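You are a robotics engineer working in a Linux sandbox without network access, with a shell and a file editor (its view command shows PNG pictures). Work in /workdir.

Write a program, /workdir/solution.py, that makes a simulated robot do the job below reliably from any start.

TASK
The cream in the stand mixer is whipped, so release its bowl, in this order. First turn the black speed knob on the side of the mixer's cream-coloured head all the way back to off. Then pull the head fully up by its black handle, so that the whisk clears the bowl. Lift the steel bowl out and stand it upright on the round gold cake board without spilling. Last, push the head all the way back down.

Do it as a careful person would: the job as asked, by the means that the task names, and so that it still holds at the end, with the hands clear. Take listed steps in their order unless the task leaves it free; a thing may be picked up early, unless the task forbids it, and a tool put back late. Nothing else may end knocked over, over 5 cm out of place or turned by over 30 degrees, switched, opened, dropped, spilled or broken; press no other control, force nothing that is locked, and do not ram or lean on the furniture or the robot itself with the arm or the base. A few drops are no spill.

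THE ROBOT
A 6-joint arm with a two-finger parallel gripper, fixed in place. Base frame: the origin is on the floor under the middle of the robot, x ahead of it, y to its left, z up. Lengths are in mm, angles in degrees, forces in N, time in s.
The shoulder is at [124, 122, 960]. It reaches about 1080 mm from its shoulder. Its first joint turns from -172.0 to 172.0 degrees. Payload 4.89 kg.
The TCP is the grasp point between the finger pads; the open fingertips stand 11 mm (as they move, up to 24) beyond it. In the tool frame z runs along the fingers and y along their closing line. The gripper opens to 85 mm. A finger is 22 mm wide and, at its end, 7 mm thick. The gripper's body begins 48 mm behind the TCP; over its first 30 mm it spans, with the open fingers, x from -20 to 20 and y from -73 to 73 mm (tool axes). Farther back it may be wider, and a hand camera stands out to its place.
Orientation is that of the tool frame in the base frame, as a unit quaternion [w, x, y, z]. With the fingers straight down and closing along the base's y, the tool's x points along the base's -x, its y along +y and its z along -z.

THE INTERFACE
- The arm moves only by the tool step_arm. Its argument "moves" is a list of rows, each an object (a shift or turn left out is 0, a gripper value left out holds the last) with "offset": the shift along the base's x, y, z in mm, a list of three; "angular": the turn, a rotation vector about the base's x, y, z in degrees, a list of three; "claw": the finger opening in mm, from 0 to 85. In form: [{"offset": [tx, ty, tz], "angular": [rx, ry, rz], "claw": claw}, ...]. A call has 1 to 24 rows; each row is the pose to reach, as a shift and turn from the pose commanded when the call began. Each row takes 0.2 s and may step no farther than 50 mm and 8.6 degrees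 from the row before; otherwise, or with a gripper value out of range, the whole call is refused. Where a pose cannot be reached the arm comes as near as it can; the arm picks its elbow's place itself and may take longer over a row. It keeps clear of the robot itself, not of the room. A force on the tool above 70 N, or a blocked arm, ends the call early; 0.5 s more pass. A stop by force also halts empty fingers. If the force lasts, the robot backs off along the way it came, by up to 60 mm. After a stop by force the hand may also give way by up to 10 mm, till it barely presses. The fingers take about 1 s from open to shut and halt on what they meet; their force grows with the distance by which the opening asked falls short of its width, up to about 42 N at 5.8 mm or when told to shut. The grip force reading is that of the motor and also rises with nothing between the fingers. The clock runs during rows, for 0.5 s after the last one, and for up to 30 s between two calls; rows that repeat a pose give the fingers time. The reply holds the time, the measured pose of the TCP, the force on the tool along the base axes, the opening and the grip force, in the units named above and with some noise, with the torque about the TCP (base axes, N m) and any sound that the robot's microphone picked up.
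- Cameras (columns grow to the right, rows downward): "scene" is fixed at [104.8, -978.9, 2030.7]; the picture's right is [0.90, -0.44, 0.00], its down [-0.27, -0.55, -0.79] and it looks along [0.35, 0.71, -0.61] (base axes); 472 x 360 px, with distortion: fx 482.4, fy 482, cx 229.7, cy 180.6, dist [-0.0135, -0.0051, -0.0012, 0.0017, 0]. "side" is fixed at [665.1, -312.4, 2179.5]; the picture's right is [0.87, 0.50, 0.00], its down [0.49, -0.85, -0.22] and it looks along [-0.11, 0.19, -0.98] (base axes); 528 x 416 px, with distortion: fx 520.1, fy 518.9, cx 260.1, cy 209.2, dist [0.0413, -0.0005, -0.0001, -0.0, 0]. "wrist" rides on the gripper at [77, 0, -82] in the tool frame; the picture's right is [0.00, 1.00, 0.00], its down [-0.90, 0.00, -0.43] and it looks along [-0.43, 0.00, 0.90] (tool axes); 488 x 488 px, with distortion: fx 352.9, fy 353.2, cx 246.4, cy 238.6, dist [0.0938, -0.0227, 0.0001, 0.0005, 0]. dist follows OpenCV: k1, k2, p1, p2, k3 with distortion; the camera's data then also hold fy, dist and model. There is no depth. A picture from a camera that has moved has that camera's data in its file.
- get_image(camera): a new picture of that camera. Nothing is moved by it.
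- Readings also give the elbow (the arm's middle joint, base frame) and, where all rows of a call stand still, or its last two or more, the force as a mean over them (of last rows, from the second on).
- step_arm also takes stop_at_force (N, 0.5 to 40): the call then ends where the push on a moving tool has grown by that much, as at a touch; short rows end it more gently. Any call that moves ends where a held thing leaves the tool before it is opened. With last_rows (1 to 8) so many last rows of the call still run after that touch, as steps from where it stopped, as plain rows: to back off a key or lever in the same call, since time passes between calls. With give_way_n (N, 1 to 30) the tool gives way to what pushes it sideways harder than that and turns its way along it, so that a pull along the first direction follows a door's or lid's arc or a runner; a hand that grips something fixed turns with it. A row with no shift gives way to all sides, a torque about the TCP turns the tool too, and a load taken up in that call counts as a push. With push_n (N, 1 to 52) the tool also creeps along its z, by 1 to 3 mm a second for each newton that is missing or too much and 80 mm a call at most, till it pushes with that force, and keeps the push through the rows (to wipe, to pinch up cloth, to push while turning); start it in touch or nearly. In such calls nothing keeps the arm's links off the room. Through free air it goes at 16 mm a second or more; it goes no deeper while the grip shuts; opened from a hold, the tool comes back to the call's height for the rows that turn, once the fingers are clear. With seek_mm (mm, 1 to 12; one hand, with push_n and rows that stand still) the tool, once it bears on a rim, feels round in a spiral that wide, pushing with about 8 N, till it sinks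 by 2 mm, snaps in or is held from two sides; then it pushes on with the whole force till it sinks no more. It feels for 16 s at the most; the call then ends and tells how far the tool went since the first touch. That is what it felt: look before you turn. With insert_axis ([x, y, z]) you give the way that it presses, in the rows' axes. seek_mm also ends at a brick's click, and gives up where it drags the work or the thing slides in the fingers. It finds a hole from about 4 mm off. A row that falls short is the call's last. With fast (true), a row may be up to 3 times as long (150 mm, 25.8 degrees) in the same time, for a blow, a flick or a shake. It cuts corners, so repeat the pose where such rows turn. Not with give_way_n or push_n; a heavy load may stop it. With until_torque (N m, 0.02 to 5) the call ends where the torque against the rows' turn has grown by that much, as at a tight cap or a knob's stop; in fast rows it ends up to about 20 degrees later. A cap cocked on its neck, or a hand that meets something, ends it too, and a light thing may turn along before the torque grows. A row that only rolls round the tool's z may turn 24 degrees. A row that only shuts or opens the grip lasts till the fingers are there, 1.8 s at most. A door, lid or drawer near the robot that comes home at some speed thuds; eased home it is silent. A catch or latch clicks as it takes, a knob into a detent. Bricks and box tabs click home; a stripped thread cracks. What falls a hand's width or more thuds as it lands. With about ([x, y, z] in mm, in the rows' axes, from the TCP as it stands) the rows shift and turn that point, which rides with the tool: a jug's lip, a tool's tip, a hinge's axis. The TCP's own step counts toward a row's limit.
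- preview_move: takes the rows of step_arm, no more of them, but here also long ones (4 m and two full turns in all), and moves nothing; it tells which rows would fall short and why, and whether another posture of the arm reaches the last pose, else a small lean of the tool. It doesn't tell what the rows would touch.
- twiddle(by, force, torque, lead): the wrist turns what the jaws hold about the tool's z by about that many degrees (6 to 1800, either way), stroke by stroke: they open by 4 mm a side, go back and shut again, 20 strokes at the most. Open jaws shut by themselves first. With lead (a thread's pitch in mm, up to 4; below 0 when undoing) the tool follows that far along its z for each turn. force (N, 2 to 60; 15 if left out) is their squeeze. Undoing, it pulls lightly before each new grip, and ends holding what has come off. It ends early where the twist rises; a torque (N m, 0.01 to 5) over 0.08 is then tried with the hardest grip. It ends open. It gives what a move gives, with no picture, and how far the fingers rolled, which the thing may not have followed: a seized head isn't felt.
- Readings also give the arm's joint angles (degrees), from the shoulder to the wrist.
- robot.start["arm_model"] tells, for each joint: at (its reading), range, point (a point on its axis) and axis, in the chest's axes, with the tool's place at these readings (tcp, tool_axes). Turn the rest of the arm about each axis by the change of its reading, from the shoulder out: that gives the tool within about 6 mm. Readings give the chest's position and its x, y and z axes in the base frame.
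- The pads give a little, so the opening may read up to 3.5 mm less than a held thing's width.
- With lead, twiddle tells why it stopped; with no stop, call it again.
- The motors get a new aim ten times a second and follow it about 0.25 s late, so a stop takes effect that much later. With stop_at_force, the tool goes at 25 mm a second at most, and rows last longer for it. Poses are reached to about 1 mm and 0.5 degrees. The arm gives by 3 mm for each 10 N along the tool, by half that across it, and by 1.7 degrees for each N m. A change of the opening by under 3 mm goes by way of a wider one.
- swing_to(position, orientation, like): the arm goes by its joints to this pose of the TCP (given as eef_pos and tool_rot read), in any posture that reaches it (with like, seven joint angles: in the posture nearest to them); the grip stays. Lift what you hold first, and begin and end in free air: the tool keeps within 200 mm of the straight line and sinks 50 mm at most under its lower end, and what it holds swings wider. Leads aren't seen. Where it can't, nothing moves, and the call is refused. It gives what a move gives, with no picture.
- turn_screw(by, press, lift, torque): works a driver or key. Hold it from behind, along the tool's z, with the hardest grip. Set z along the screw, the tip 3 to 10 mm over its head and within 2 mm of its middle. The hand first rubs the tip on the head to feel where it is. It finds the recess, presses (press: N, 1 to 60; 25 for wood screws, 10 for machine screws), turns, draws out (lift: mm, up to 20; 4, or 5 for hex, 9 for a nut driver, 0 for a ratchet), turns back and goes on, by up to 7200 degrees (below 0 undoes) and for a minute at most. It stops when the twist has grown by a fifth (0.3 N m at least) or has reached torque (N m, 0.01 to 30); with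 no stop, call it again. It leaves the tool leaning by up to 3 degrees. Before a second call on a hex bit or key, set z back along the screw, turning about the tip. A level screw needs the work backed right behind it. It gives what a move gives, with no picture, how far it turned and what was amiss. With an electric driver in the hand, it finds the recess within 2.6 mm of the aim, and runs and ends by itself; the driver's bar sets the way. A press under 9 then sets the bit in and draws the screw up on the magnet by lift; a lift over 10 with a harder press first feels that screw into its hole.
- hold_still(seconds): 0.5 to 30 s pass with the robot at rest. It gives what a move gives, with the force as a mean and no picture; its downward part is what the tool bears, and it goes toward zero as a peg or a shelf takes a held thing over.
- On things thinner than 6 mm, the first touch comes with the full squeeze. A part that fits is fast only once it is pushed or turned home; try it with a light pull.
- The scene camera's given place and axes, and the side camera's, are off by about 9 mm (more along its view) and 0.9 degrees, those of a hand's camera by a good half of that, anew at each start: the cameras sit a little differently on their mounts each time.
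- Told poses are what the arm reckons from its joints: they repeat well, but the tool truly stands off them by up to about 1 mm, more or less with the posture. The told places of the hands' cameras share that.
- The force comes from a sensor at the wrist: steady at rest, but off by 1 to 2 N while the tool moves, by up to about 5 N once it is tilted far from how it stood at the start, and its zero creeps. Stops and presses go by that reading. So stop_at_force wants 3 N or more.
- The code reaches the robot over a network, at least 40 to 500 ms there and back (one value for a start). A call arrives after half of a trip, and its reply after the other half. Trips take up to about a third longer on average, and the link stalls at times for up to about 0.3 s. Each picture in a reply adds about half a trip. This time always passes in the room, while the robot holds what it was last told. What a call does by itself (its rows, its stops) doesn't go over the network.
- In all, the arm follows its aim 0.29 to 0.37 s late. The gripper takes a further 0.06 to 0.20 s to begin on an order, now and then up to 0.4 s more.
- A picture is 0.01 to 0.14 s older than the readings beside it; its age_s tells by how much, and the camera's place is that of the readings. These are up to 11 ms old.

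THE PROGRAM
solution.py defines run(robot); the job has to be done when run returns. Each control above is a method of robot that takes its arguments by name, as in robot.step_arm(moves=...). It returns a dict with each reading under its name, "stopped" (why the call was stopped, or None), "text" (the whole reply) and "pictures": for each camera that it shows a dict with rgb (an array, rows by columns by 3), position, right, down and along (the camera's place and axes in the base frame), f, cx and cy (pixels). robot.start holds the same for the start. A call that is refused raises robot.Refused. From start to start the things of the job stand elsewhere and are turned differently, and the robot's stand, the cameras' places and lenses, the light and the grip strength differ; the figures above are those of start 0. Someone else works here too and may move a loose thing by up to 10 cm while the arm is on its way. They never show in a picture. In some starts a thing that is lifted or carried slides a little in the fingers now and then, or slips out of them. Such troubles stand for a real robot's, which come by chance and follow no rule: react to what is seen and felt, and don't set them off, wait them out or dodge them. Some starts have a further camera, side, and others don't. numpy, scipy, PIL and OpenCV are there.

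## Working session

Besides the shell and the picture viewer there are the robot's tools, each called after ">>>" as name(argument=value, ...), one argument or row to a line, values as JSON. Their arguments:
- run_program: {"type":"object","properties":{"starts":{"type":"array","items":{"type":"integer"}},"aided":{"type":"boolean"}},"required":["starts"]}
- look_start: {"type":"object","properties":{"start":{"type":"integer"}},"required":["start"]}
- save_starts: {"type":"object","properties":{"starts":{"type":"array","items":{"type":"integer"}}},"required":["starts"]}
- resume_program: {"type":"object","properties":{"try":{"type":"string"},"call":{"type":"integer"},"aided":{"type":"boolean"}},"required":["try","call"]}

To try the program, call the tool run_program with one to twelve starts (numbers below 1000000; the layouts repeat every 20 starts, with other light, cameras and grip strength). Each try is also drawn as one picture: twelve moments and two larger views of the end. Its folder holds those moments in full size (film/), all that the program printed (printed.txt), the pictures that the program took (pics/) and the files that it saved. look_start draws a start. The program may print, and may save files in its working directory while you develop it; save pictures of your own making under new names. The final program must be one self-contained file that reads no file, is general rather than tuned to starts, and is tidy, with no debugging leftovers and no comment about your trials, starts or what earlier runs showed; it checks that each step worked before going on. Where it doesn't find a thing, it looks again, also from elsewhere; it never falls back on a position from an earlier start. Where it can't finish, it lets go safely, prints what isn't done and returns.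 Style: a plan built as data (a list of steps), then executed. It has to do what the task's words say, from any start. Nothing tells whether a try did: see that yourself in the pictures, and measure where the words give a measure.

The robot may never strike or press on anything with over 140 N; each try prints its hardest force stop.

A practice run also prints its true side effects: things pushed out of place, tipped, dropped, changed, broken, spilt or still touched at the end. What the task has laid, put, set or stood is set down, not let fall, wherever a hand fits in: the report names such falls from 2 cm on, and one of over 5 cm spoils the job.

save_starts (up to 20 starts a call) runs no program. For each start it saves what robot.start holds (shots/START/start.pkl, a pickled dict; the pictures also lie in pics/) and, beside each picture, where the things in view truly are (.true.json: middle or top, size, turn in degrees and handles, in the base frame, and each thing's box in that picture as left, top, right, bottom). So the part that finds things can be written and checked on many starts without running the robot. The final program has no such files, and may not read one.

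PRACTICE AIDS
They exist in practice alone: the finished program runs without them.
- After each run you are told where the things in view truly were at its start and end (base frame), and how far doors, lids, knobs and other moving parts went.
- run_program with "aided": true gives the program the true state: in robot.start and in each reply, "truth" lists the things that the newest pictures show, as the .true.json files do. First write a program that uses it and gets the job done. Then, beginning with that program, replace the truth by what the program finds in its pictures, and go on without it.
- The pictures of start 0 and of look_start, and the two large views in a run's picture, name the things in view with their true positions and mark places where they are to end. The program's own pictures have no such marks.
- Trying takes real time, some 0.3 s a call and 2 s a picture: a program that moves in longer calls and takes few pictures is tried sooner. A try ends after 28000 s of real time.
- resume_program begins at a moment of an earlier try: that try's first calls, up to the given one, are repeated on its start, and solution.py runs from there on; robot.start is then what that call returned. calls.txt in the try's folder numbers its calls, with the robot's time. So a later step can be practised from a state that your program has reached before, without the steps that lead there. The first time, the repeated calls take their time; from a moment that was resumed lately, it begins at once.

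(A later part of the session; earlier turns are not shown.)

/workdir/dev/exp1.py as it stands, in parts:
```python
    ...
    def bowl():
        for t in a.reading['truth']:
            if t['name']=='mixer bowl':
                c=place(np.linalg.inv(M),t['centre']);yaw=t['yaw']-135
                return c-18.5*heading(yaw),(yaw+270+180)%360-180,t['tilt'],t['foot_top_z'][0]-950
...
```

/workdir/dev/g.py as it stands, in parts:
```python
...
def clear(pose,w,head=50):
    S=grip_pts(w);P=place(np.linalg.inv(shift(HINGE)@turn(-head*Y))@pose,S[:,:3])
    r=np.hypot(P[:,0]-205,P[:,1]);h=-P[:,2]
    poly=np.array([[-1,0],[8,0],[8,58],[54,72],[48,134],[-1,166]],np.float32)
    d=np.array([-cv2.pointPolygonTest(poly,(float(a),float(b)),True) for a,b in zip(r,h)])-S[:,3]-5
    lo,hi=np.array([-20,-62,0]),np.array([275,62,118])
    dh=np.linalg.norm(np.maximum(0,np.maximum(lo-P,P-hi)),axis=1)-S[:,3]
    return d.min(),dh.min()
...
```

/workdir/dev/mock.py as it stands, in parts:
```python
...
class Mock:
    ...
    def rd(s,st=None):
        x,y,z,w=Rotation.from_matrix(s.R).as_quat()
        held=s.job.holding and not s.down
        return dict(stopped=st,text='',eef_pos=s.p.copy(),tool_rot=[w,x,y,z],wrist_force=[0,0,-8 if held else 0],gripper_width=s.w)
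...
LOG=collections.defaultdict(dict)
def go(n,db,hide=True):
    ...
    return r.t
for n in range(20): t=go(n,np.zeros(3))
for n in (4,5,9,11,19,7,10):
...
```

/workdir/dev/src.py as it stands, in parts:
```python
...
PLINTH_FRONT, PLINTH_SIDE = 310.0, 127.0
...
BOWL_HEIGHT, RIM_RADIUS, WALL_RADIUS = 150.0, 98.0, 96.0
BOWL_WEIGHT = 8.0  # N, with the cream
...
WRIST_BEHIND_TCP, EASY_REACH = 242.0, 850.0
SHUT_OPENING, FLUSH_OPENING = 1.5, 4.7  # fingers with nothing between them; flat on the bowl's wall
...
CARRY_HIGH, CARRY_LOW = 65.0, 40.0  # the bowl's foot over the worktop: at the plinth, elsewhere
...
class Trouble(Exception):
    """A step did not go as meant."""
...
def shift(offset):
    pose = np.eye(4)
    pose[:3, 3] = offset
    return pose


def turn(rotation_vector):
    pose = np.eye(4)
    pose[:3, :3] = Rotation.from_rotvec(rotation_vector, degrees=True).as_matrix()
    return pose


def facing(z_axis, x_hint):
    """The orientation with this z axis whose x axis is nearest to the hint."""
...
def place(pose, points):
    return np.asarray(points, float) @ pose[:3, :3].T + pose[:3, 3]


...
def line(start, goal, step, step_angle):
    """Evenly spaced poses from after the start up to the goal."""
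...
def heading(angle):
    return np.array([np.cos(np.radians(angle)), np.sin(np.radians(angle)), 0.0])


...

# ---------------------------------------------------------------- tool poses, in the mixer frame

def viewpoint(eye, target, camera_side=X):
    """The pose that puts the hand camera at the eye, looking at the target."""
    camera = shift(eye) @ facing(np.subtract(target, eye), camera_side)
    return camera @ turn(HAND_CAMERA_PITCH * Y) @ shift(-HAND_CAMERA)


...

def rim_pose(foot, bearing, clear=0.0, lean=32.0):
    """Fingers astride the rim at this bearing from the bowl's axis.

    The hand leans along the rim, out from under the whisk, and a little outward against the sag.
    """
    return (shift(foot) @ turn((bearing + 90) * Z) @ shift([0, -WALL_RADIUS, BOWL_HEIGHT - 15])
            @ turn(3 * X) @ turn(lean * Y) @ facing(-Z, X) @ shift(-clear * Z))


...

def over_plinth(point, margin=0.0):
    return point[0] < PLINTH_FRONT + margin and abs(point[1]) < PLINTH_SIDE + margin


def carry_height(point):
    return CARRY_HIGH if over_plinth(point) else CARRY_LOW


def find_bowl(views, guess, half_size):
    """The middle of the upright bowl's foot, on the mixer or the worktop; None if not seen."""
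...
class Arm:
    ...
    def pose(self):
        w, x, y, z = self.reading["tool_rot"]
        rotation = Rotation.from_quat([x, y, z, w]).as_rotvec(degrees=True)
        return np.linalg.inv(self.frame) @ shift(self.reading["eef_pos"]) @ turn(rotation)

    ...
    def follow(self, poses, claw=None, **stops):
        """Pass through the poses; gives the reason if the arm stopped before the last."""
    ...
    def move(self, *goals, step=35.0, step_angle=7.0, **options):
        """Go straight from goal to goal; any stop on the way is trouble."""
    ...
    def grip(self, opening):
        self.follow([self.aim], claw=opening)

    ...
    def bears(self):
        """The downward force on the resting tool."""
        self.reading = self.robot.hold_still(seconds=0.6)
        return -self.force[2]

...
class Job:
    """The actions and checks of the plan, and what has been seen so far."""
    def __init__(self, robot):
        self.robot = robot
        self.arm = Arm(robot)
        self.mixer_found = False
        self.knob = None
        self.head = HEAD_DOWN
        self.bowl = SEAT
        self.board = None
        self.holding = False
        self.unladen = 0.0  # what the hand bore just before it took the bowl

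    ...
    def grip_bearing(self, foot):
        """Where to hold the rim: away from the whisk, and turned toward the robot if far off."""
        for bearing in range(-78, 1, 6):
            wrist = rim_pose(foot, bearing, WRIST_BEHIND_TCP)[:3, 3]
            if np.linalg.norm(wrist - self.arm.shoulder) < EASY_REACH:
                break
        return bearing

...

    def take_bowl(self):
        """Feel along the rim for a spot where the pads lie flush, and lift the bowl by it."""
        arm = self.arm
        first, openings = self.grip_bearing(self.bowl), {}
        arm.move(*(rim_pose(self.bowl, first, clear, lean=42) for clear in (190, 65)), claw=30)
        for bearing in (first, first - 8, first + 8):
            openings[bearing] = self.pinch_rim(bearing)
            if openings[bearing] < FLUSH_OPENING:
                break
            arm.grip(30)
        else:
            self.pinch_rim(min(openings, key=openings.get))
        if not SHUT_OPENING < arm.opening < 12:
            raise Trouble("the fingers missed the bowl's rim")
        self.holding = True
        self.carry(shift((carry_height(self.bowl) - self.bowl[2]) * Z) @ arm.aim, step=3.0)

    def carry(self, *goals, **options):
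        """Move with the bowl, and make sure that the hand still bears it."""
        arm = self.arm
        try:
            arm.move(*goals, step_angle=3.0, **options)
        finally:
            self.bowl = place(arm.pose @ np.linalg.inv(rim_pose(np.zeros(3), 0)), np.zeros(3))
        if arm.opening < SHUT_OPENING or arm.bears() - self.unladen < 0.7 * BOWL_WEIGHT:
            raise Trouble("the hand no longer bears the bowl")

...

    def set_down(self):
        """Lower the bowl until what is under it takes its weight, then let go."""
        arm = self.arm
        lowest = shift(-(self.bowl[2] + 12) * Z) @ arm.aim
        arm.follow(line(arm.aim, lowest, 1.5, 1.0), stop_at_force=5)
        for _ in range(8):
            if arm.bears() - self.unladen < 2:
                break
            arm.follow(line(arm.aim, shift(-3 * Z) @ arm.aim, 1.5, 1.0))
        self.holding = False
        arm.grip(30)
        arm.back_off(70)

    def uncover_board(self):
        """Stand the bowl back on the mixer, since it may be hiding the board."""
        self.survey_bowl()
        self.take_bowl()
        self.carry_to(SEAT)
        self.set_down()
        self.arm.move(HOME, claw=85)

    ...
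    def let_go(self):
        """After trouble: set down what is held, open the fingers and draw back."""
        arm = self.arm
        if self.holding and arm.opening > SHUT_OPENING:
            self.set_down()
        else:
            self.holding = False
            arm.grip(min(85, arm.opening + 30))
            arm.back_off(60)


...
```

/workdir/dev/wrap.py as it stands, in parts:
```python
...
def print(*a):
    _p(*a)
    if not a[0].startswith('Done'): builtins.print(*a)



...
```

```bash
cd /workdir/dev; python3 - <<'EOF'
s=open('src.py').read()
def rep(a,b):
    global s
    assert s.count(a)==1,(s.count(a),a)
    s=s.replace(a,b)
rep("def rim_pose(foot, bearing, clear=0.0, lean=32.0):","def rim_pose(foot, bearing):")
rep('''            @ turn(3 * X) @ turn(lean * Y) @ facing(-Z, X) @ shift(-clear * Z))
''','''            @ turn(3 * X) @ turn(32 * Y) @ facing(-Z, X))


def way_out(pose):
    """The poses that lead from the rim into free air, leaning farther out to pass the whisk."""
    return [pose @ turn(-10 * Y) @ shift(-clear * Z) for clear in (65, 190)]
''')
rep("wrist = rim_pose(foot, bearing, WRIST_BEHIND_TCP)[:3, 3]","wrist = place(rim_pose(foot, bearing), -WRIST_BEHIND_TCP * Z)")
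rep('''        arm.move(*(rim_pose(self.bowl, first, clear, lean=42) for clear in (190, 65)), claw=30)
''','''        arm.move(*reversed(way_out(rim_pose(self.bowl, first))), claw=30)
        self.at_rim = True
''')
rep('''        if not SHUT_OPENING < arm.opening < 12:
            raise Trouble("the fingers missed the bowl's rim")
        self.holding = True
''','''        if not self.pinches_rim():
            raise Trouble("the fingers missed the bowl's rim")
''')
rep('''    def take_bowl(self):''','''    def pinches_rim(self):
        return SHUT_OPENING < self.arm.opening < 12

    def load(self):
        """How much of the bowl's weight hangs in the fingers."""
        return self.arm.bears() - self.unladen if self.pinches_rim() else 0.0

    def take_bowl(self):''')
rep("        if arm.opening < SHUT_OPENING or arm.bears() - self.unladen < 0.7 * BOWL_WEIGHT:","        if self.load() < 0.7 * BOWL_WEIGHT:")
a=s.index("    def set_down(self):");b=s.index("    def uncover_board(self):")
s=s[:a]+'''    def set_down(self):
        """Lower the bowl until what is under it takes its weight, then open and draw back."""
        arm = self.arm
        if self.load() > 2:
            lowest = shift(-(self.bowl[2] + 12) * Z) @ arm.aim
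            arm.follow(line(arm.aim, lowest, 1.5, 1.0), stop_at_force=5)
            for _ in range(8):
                if self.load() < 2:
                    break
                arm.follow(line(arm.aim, shift(-3 * Z) @ arm.aim, 1.5, 1.0))
        arm.grip(30)
        self.at_rim = False
        arm.move(*way_out(arm.aim), step=15.0, step_angle=3.0)

'''+s[b:]
rep('''        if self.holding and arm.opening > SHUT_OPENING:
            self.set_down()
        else:
            self.holding = False
''','''        if self.at_rim:
            self.set_down()
        else:
''')
rep("        self.holding = False\n        self.unladen","        self.at_rim = False\n        self.unladen")
open('src.py','w').write(s)
m=open('mock.py').read()
m=m.replace("held=s.job.holding and not s.down","held=s.job.at_rim and s.w<12 and not s.down")
open('mock.py','w').write(m)
EOF
grep -n holding src.py; python3 mock.py | grep -v "{}" | grep -v "^Done" | sort | uniq -c | sort -rn | head -40
```

```text
     48 stand the bowl on the cake board: the check does not hold yet
      1 uncover_board {'beater': (14, 10), 'arm-beater': (36, 11)}
      1 take_bowl {'beater': (14, 10), 'arm-beater': (21, 11)}
      1 switch_off {'head': (-4, 10), 'q0': (-72, 10)}
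      1 survey_bowl {'arm-head': (50, 11), 'arm-beater': (22, 11), 'q0': (-68, 10)}
      1 set_down {'beater': (14, 10), 'arm-head': (25, 11), 'arm-beater': (-14, 11)}
      1 read_knob {'mw': (49, 3), 'q0': (-74, 10)}
      1 read_head {'head': (45, 10)}
      1 raise_head {'head': (30, 10), 'q0': (-68, 10)}
      1 pinch_rim {'beater': (20, 10)}
      1 move_bowl {'beater': (14, 10), 'arm-beater': (36, 11)}
      1 locate_mixer {'elbow': (14, 18), 'q0': (-68, 18)}
      1 knob_is_off {'q0': (-74, 10)}
      1 206.99999999999991
```

```bash
cd /workdir/dev; python3 - <<'EOF' 2>&1 | grep -v "^Done" | grep -v "check does"
m=open('mock.py').read()
m=m[:m.index("for n in range(20): t=go")]
exec(m)
for n in range(20):
  for db in ([0,0,0],[-70,-70,0],[70,-70,0],[70,70,0],[-70,70,0],[-100,0,0]):
    if n not in (4,5,9,11,19,7,10) and any(db): continue
    LOG.clear(); go(n,np.array(db)); r=Mock(n,np.array(db))
    o={k+'/'+a:b[0] for k,L in LOG.items() for a,b in L.items() if a in('arm-beater','arm-head','beater','head','shelf','wall') and k in('set_down','take_bowl','survey_bowl','move_bowl') and b[0]<60 and not (a=='beater' and b[0]>=14)}
    print(n,db,r.board.round(),o)
EOF
```

```text
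0 [0, 0, 0] [ 369. -372.    3.] {}
1 [0, 0, 0] [ 298. -325.    3.] {}
2 [0, 0, 0] [ 325. -366.    3.] {}
3 [0, 0, 0] [ 269. -367.    3.] {}
4 [0, 0, 0] [ 216. -374.    3.] {}
4 [-70, -70, 0] [ 146. -444.    3.] {'move_bowl/arm-beater': 56}
4 [70, -70, 0] [ 286. -444.    3.] {}
4 [70, 70, 0] [ 286. -304.    3.] {}
4 [-70, 70, 0] [ 146. -304.    3.] {'move_bowl/arm-beater': 45}
4 [-100, 0, 0] [ 116. -374.    3.] {'move_bowl/arm-beater': 36}
5 [0, 0, 0] [ 279. -403.    3.] {}
5 [-70, -70, 0] [ 209. -473.    3.] {}
5 [70, -70, 0] [ 349. -473.    3.] {}
5 [70, 70, 0] [ 349. -333.    3.] {}
5 [-70, 70, 0] [ 209. -333.    3.] {}
5 [-100, 0, 0] [ 179. -403.    3.] {}
6 [0, 0, 0] [ 278. -278.    3.] {}
7 [0, 0, 0] [ 367. -435.    3.] {}
7 [-70, -70, 0] [ 297. -505.    3.] {}
7 [70, -70, 0] [ 375. -505.    3.] {}
7 [70, 70, 0] [ 375. -365.    3.] {}
7 [-70, 70, 0] [ 297. -365.    3.] {}
7 [-100, 0, 0] [ 267. -435.    3.] {}
8 [0, 0, 0] [ 253. -283.    3.] {}
9 [0, 0, 0] [ 198. -341.    3.] {}
9 [-70, -70, 0] [ 128. -411.    3.] {'move_bowl/arm-beater': 57}
9 [70, -70, 0] [ 268. -411.    3.] {}
9 [70, 70, 0] [ 268. -271.    3.] {}
9 [-70, 70, 0] [ 128. -271.    3.] {'move_bowl/arm-beater': 37}
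9 [-100, 0, 0] [  98. -341.    3.] {'move_bowl/arm-beater': 31}
10 [0, 0, 0] [ 271. -258.    3.] {}
10 [-70, -70, 0] [ 201. -328.    3.] {}
10 [70, -70, 0] [ 341. -328.    3.] {}
10 [70, 70, 0] [ 341. -225.    3.] {}
10 [-70, 70, 0] [ 201. -225.    3.] {}
10 [-100, 0, 0] [ 171. -258.    3.] {'move_bowl/arm-beater': 59}
11 [0, 0, 0] [ 190. -422.    3.] {}
11 [-70, -70, 0] [ 120. -492.    3.] {'move_bowl/arm-beater': 49, 'survey_bowl/arm-head': 50, 'survey_bowl/arm-beater': 22, 'take_bowl/arm-beater': 21, 'set_down/arm-head': 25, 'set_down/arm-beater': -14}
11 [70, -70, 0] [ 260. -492.    3.] {}
11 [70, 70, 0] [ 260. -352.    3.] {}
11 [-70, 70, 0] [ 120. -352.    3.] {'move_bowl/arm-beater': 36}
11 [-100, 0, 0] [  90. -422.    3.] {'move_bowl/arm-beater': 29, 'set_down/arm-beater': 34}
12 [0, 0, 0] [ 369. -315.    3.] {}
13 [0, 0, 0] [ 284. -395.    3.] {}
14 [0, 0, 0] [ 371. -289.    3.] {}
15 [0, 0, 0] [ 265. -385.    3.] {}
16 [0, 0, 0] [ 370. -339.    3.] {}
17 [0, 0, 0] [ 219. -304.    3.] {'move_bowl/arm-beater': 56}
18 [0, 0, 0] [ 314. -272.    3.] {}
19 [0, 0, 0] [ 229. -313.    3.] {}
19 [-70, -70, 0] [ 159. -383.    3.] {'move_bowl/arm-beater': 55}
19 [70, -70, 0] [ 299. -383.    3.] {}
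19 [70, 70, 0] [ 299. -243.    3.] {}
19 [-70, 70, 0] [ 159. -243.    3.] {'move_bowl/arm-beater': 42}
19 [-100, 0, 0] [ 129. -313.    3.] {'move_bowl/arm-beater': 31}
```

```bash
cd /workdir/dev; python3 - <<'EOF'
s=open('src.py').read()
def rep(a,b):
    global s
    assert s.count(a)==1,(s.count(a),a)
    s=s.replace(a,b)
rep('''    """The poses that lead from the rim into free air, leaning farther out to pass the whisk."""
    return [pose @ turn(-10 * Y) @ shift(-clear * Z) for clear in (65, 190)]
''','''    """The poses that lead from the rim into free air; on the mixer they go on past the whisk."""
    clears = (65, 190) if over_plinth(pose[:3, 3], margin=RIM_RADIUS) else (65,)
    return [pose @ turn(-10 * Y) @ shift(-clear * Z) for clear in clears]
''')
blk='''def over_plinth(point, margin=0.0):
    return point[0] < PLINTH_FRONT + margin and abs(point[1]) < PLINTH_SIDE + margin


def carry_height(point):
    return CARRY_HIGH if over_plinth(point) else CARRY_LOW


'''
rep(blk,'')
rep("def viewpoint(eye, target, camera_side=X):",blk+"def viewpoint(eye, target, camera_side=X):")
rep("# ---------------------------------------------------------------- tool poses, in the mixer frame","# ---------------------------------------------------------------- places and tool poses, in the mixer frame")
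open('src.py','w').write(s)
EOF
python3 mock.py | grep -v "{}" | grep -v "^Done" | sort | uniq -c | sort -rn | head -40
cat > inj.py <<'EOF'


# ================================================================ dev fault injection
import os
_rng = np.random.default_rng(int.from_bytes(os.urandom(4), 'little'))
_run2 = run


def run(robot):
    _sb = Job.survey_board
    done = []

    def sb(self):
        _sb(self)
        if not done:
            done.append(1)
            for _ in range(1000):
                off = _rng.uniform(30, 100) * heading(_rng.uniform(-40, 80))
                b = self.board + off
                if 180 < b[0] < 375 and -440 < b[1] < -255: break
            builtins.print('INJECT board estimate off by', off.round(), 'true', self.board.round())
            self.board = b
    Job.survey_board = sb
    _run2(robot)
EOF
cat src.py wrap.py inj.py > ../solution.py
```

```text
     48 stand the bowl on the cake board: the check does not hold yet
      1 uncover_board {'beater': (14, 10), 'arm-beater': (36, 11)}
      1 take_bowl {'beater': (14, 10)}
      1 switch_off {'head': (-4, 10), 'q0': (-72, 10)}
      1 survey_bowl {'arm-beater': (27, 11), 'q0': (-68, 10)}
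      1 set_down {'beater': (14, 10), 'arm-beater': (21, 11)}
      1 read_knob {'mw': (49, 3), 'q0': (-74, 10)}
      1 read_head {'head': (45, 10)}
      1 raise_head {'head': (30, 10), 'q0': (-68, 10)}
      1 pinch_rim {'beater': (20, 10)}
      1 move_bowl {'beater': (14, 10), 'arm-beater': (36, 11)}
      1 locate_mixer {'elbow': (14, 18), 'q0': (-68, 18)}
      1 knob_is_off {'q0': (-74, 10)}
      1 203.79999999999995
```

>>> run_program(
  starts=[29,31,24,37,39,35],
)

```text
start 29: the program ran to its end; ended at 168 s after 83 calls; force stops 0; side effects: none; picture: runs/012_start29/film.png
truly, at the start (base frame, mm): stand mixer speed dial middle [700.0, -407.0, 1198.0], turned to 40.0 degrees (shut 0.0, open 120.0); stand mixer head middle [699.0, -303.0, 1196.0], turned to -0.0 degrees (shut 0.0, open 50.0); mixer bowl middle [629.0, -259.0, 1026.0], turned -135.0 degrees; cake board middle [888.0, -10.0, 911.0], turned 66.0 degrees
truly, at the end (base frame, mm): stand mixer speed dial middle [700.0, -407.0, 1198.0], turned to 0.0 degrees (shut 0.0, open 120.0); stand mixer head middle [699.0, -303.0, 1196.0], turned to -0.0 degrees (shut 0.0, open 50.0); mixer bowl middle [875.0, -24.0, 988.0], turned -129.0 degrees; cake board middle [888.0, -10.0, 911.0], turned 66.0 degrees; stand mixer beater middle [642.0, -246.0, 1041.0], turned to 11549.6 degrees (shut 0.0, open 180.0)
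truly, parts that move: stand mixer speed dial turns from 0 (shut) to 120 (open) degrees: 40 at the start, -0 to 40 on the way, 0 at the end; stand mixer head turns from 0 (shut) to 50 (open) degrees: -0 at the start, -0 to 50 on the way, -0 at the end; stand mixer beater turns from 0 (shut) to 180 (open) degrees: 5598.6 at the start, 5598.6 to 11549.6 on the way, 11549.6 at the end; microwave door turns from 0 (shut) to 100 (open) degrees: 0 at the start, 0 to 0 on the way, 0 at the end; top prep counter drawer slides from 0 (shut) to 475 (open) mm: 0 at the start, 0 to 0 on the way, 0 at the end; colouring pump slides from 0 (shut) to 13 (open) mm: -0 at the start, -0 to -0 on the way, -0 at the end
cameras ['scene', 'wrist', 'side']
INJECT board estimate off by [28. 73.  0.] true [ 199. -340.    3.]

start 31: the program ran to its end; ended at 342 s after 167 calls; force stops 0; side effects: none; picture: runs/012_start31/film.png
truly, at the start (base frame, mm): stand mixer speed dial middle [665.0, -372.0, 1198.0], turned to 40.0 degrees (shut 0.0, open 120.0); stand mixer head middle [664.0, -268.0, 1196.0], turned to -0.0 degrees (shut 0.0, open 50.0); mixer bowl middle [594.0, -224.0, 1026.0], turned -135.0 degrees; cake board middle [916.0, 77.0, 911.0], turned 29.0 degrees
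truly, at the end (base frame, mm): stand mixer speed dial middle [665.0, -372.0, 1198.0], turned to 0.0 degrees (shut 0.0, open 120.0); stand mixer head middle [664.0, -268.0, 1196.0], turned to -0.0 degrees (shut 0.0, open 50.0); mixer bowl middle [912.0, 57.0, 988.0], turned -112.0 degrees; cake board middle [916.0, 77.0, 911.0], turned 29.0 degrees; stand mixer beater middle [607.0, -211.0, 1041.0], turned to 11513.6 degrees (shut 0.0, open 180.0)
truly, parts that move: stand mixer speed dial turns from 0 (shut) to 120 (open) degrees: 40 at the start, -0 to 40 on the way, 0 at the end; stand mixer head turns from 0 (shut) to 50 (open) degrees: -0 at the start, -0 to 50 on the way, -0 at the end; stand mixer beater turns from 0 (shut) to 180 (open) degrees: 5551.8 at the start, 5551.8 to 11513.6 on the way, 11513.6 at the end; microwave door turns from 0 (shut) to 100 (open) degrees: 0 at the start, 0 to 0 on the way, 0 at the end; top prep counter drawer slides from 0 (shut) to 475 (open) mm: 0 at the start, 0 to 0 on the way, 0 at the end; colouring pump slides from 0 (shut) to 13 (open) mm: -0 at the start, -0 to -0 on the way, -0 at the end; second prep counter drawer slides from 0 (shut) to 475 (open) mm: 0 at the start, 0 to 0 on the way, 0 at the end
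cameras ['scene', 'wrist', 'side']
INJECT board estimate off by [37. 30.  0.] true [ 190. -423.    3.]
stand the bowl on the cake board: the check does not hold yet
stand the bowl on the cake board: the arm stopped on its way (stopped in row 7: the force on the tool changed by as much as was asked; the commanded pose now lies on the row's line, as far along as the tool got)

start 24: the program ran to its end; ended at 213 s after 105 calls; force stops 0; side effects: none; picture: runs/012_start24/film.png
truly, at the start (base frame, mm): stand mixer speed dial middle [665.0, -372.0, 1198.0], turned to 40.0 degrees (shut 0.0, open 120.0); stand mixer head middle [664.0, -268.0, 1196.0], turned to -0.0 degrees (shut 0.0, open 50.0); mixer bowl middle [594.0, -224.0, 1026.0], turned -135.0 degrees; cake board middle [864.0, 61.0, 911.0], turned 25.0 degrees
truly, at the end (base frame, mm): stand mixer speed dial middle [665.0, -372.0, 1198.0], turned to 0.0 degrees (shut 0.0, open 120.0); stand mixer head middle [664.0, -268.0, 1196.0], turned to -0.0 degrees (shut 0.0, open 50.0); mixer bowl middle [853.0, 43.0, 988.0], turned -127.0 degrees; cake board middle [864.0, 61.0, 911.0], turned 26.0 degrees; stand mixer beater middle [607.0, -211.0, 1041.0], turned to 11420.0 degrees (shut 0.0, open 180.0)
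truly, parts that move: stand mixer speed dial turns from 0 (shut) to 120 (open) degrees: 40 at the start, -0 to 40 on the way, 0 at the end; stand mixer head turns from 0 (shut) to 50 (open) degrees: -0 at the start, -0 to 50 on the way, -0 at the end; stand mixer beater turns from 0 (shut) to 180 (open) degrees: 5519.4 at the start, 5519.4 to 11420 on the way, 11420 at the end; microwave door turns from 0 (shut) to 100 (open) degrees: 0 at the start, 0 to 0 on the way, 0 at the end; colouring pump slides from 0 (shut) to 13 (open) mm: -0 at the start, -0 to -0 on the way, -0 at the end; second prep counter drawer slides from 0 (shut) to 475 (open) mm: 0 at the start, 0 to 0 on the way, 0 at the end; top prep counter drawer slides from 0 (shut) to 475 (open) mm: 0 at the start, 0 to 0 on the way, 0 at the end
cameras ['scene', 'wrist', 'side']
INJECT board estimate off by [34. -6.  0.] true [ 214. -375.    3.]
stand the bowl on the cake board: the check does not hold yet

start 37: the program ran to its end; ended at 247 s after 131 calls; force stops 0; side effects: none; picture: runs/012_start37/film.png
truly, at the start (base frame, mm): stand mixer speed dial middle [665.0, -301.0, 1198.0], turned to 40.0 degrees (shut 0.0, open 120.0); stand mixer head middle [664.0, -197.0, 1196.0], turned to -0.0 degrees (shut 0.0, open 50.0); mixer bowl middle [594.0, -153.0, 1026.0], turned -135.0 degrees; cake board middle [812.0, 85.0, 911.0], turned -115.0 degrees; stand mixer beater middle [607.0, -140.0, 1041.0], turned to 2509.8 degrees (shut 0.0, open 180.0); stand mixer middle [656.0, -190.0, 1022.0], turned -135.0 degrees
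truly, at the end (base frame, mm): stand mixer speed dial middle [665.0, -301.0, 1198.0], turned to 0.0 degrees (shut 0.0, open 120.0); stand mixer head middle [664.0, -197.0, 1196.0], turned to -0.0 degrees (shut 0.0, open 50.0); mixer bowl middle [798.0, 74.0, 988.0], turned -137.0 degrees; cake board middle [812.0, 85.0, 911.0], turned -115.0 degrees; stand mixer beater middle [607.0, -140.0, 1041.0], turned to 10887.2 degrees (shut 0.0, open 180.0)
truly, parts that move: stand mixer speed dial turns from 0 (shut) to 120 (open) degrees: 40 at the start, -0 to 40 on the way, 0 at the end; stand mixer head turns from 0 (shut) to 50 (open) degrees: -0 at the start, -0 to 50 on the way, -0 at the end; stand mixer beater turns from 0 (shut) to 180 (open) degrees: 2509.8 at the start, 2509.8 to 10887.2 on the way, 10887.2 at the end; microwave door turns from 0 (shut) to 100 (open) degrees: 0 at the start, 0 to 0 on the way, 0 at the end; top prep counter drawer slides from 0 (shut) to 475 (open) mm: 0 at the start, 0 to 0 on the way, 0 at the end; second prep counter drawer slides from 0 (shut) to 475 (open) mm: 0 at the start, 0 to 0 on the way, 0 at the end
cameras ['scene', 'wrist', 'side']
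INJECT board estimate off by [ 63. -15.   0.] true [ 218. -306.    3.]
stand the bowl on the cake board: the check does not hold yet

start 39: the program ran to its end; ended at 203 s after 112 calls; force stops 0; side effects: none; picture: runs/012_start39/film.png
truly, at the start (base frame, mm): stand mixer speed dial middle [736.0, -372.0, 1198.0], turned to 40.0 degrees (shut 0.0, open 120.0); stand mixer head middle [735.0, -268.0, 1196.0], turned to -0.0 degrees (shut 0.0, open 50.0); mixer bowl middle [664.0, -224.0, 1026.0], turned -135.0 degrees; cake board middle [881.0, 27.0, 911.0], turned -100.0 degrees
truly, at the end (base frame, mm): stand mixer speed dial middle [736.0, -372.0, 1198.0], turned to 0.0 degrees (shut 0.0, open 120.0); stand mixer head middle [735.0, -268.0, 1196.0], turned to -0.0 degrees (shut 0.0, open 50.0); mixer bowl middle [868.0, 12.0, 988.0], turned -131.0 degrees; cake board middle [881.0, 27.0, 911.0], turned -100.0 degrees; stand mixer beater middle [677.0, -211.0, 1041.0], turned to 10973.6 degrees (shut 0.0, open 180.0)
truly, parts that move: stand mixer speed dial turns from 0 (shut) to 120 (open) degrees: 40 at the start, -0 to 40 on the way, 0 at the end; stand mixer head turns from 0 (shut) to 50 (open) degrees: -0 at the start, -0 to 50 on the way, -0 at the end; stand mixer beater turns from 0 (shut) to 180 (open) degrees: 5512.2 at the start, 5512.2 to 10973.6 on the way, 10973.6 at the end; microwave door turns from 0 (shut) to 100 (open) degrees: 0 at the start, 0 to 0 on the way, 0 at the end; colouring pump slides from 0 (shut) to 13 (open) mm: -0 at the start, -0 to -0 on the way, -0 at the end; top prep counter drawer slides from 0 (shut) to 475 (open) mm: 0 at the start, 0 to 0 on the way, 0 at the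 end; second prep counter drawer slides from 0 (shut) to 475 (open) mm: 0 at the start, 0 to 0 on the way, 0 at the end
cameras ['scene', 'wrist', 'side']
INJECT board estimate off by [29. -8.  0.] true [ 229. -314.    3.]
stand the bowl on the cake board: the check does not hold yet

start 35: the program ran to its end; ended at 258 s after 114 calls; force stops 0; side effects: none; picture: runs/012_start35/film.png
truly, at the start (base frame, mm): stand mixer speed dial middle [665.0, -301.0, 1198.0], turned to 40.0 degrees (shut 0.0, open 120.0); stand mixer head middle [664.0, -197.0, 1196.0], turned to -0.0 degrees (shut 0.0, open 50.0); mixer bowl middle [594.0, -153.0, 1026.0], turned -135.0 degrees; cake board middle [837.0, 175.0, 911.0], turned 172.0 degrees
truly, at the end (base frame, mm): stand mixer speed dial middle [665.0, -301.0, 1198.0], turned to 0.0 degrees (shut 0.0, open 120.0); stand mixer head middle [664.0, -197.0, 1196.0], turned to -0.0 degrees (shut 0.0, open 50.0); mixer bowl middle [831.0, 159.0, 988.0], turned -127.0 degrees; cake board middle [837.0, 175.0, 911.0], turned 172.0 degrees; stand mixer beater middle [607.0, -140.0, 1041.0], turned to 12788.0 degrees (shut 0.0, open 180.0)
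truly, parts that move: stand mixer speed dial turns from 0 (shut) to 120 (open) degrees: 40 at the start, -0 to 40 on the way, 0 at the end; stand mixer head turns from 0 (shut) to 50 (open) degrees: -0 at the start, -0 to 50 on the way, -0 at the end; stand mixer beater turns from 0 (shut) to 180 (open) degrees: 5641.8 at the start, 5641.8 to 12788 on the way, 12788 at the end; microwave door turns from 0 (shut) to 100 (open) degrees: 0 at the start, 0 to 0 on the way, 0 at the end; colouring pump slides from 0 (shut) to 13 (open) mm: -0 at the start, -0 to -0 on the way, -0 at the end; second prep counter drawer slides from 0 (shut) to 475 (open) mm: 0 at the start, 0 to 0 on the way, 0 at the end; top prep counter drawer slides from 0 (shut) to 475 (open) mm: 0 at the start, 0 to 0 on the way, 0 at the end
cameras ['scene', 'wrist', 'side']
INJECT board estimate off by [ 85. -41.   0.] true [ 265. -386.    3.]
stand the bowl on the cake board: the check does not hold yet
```

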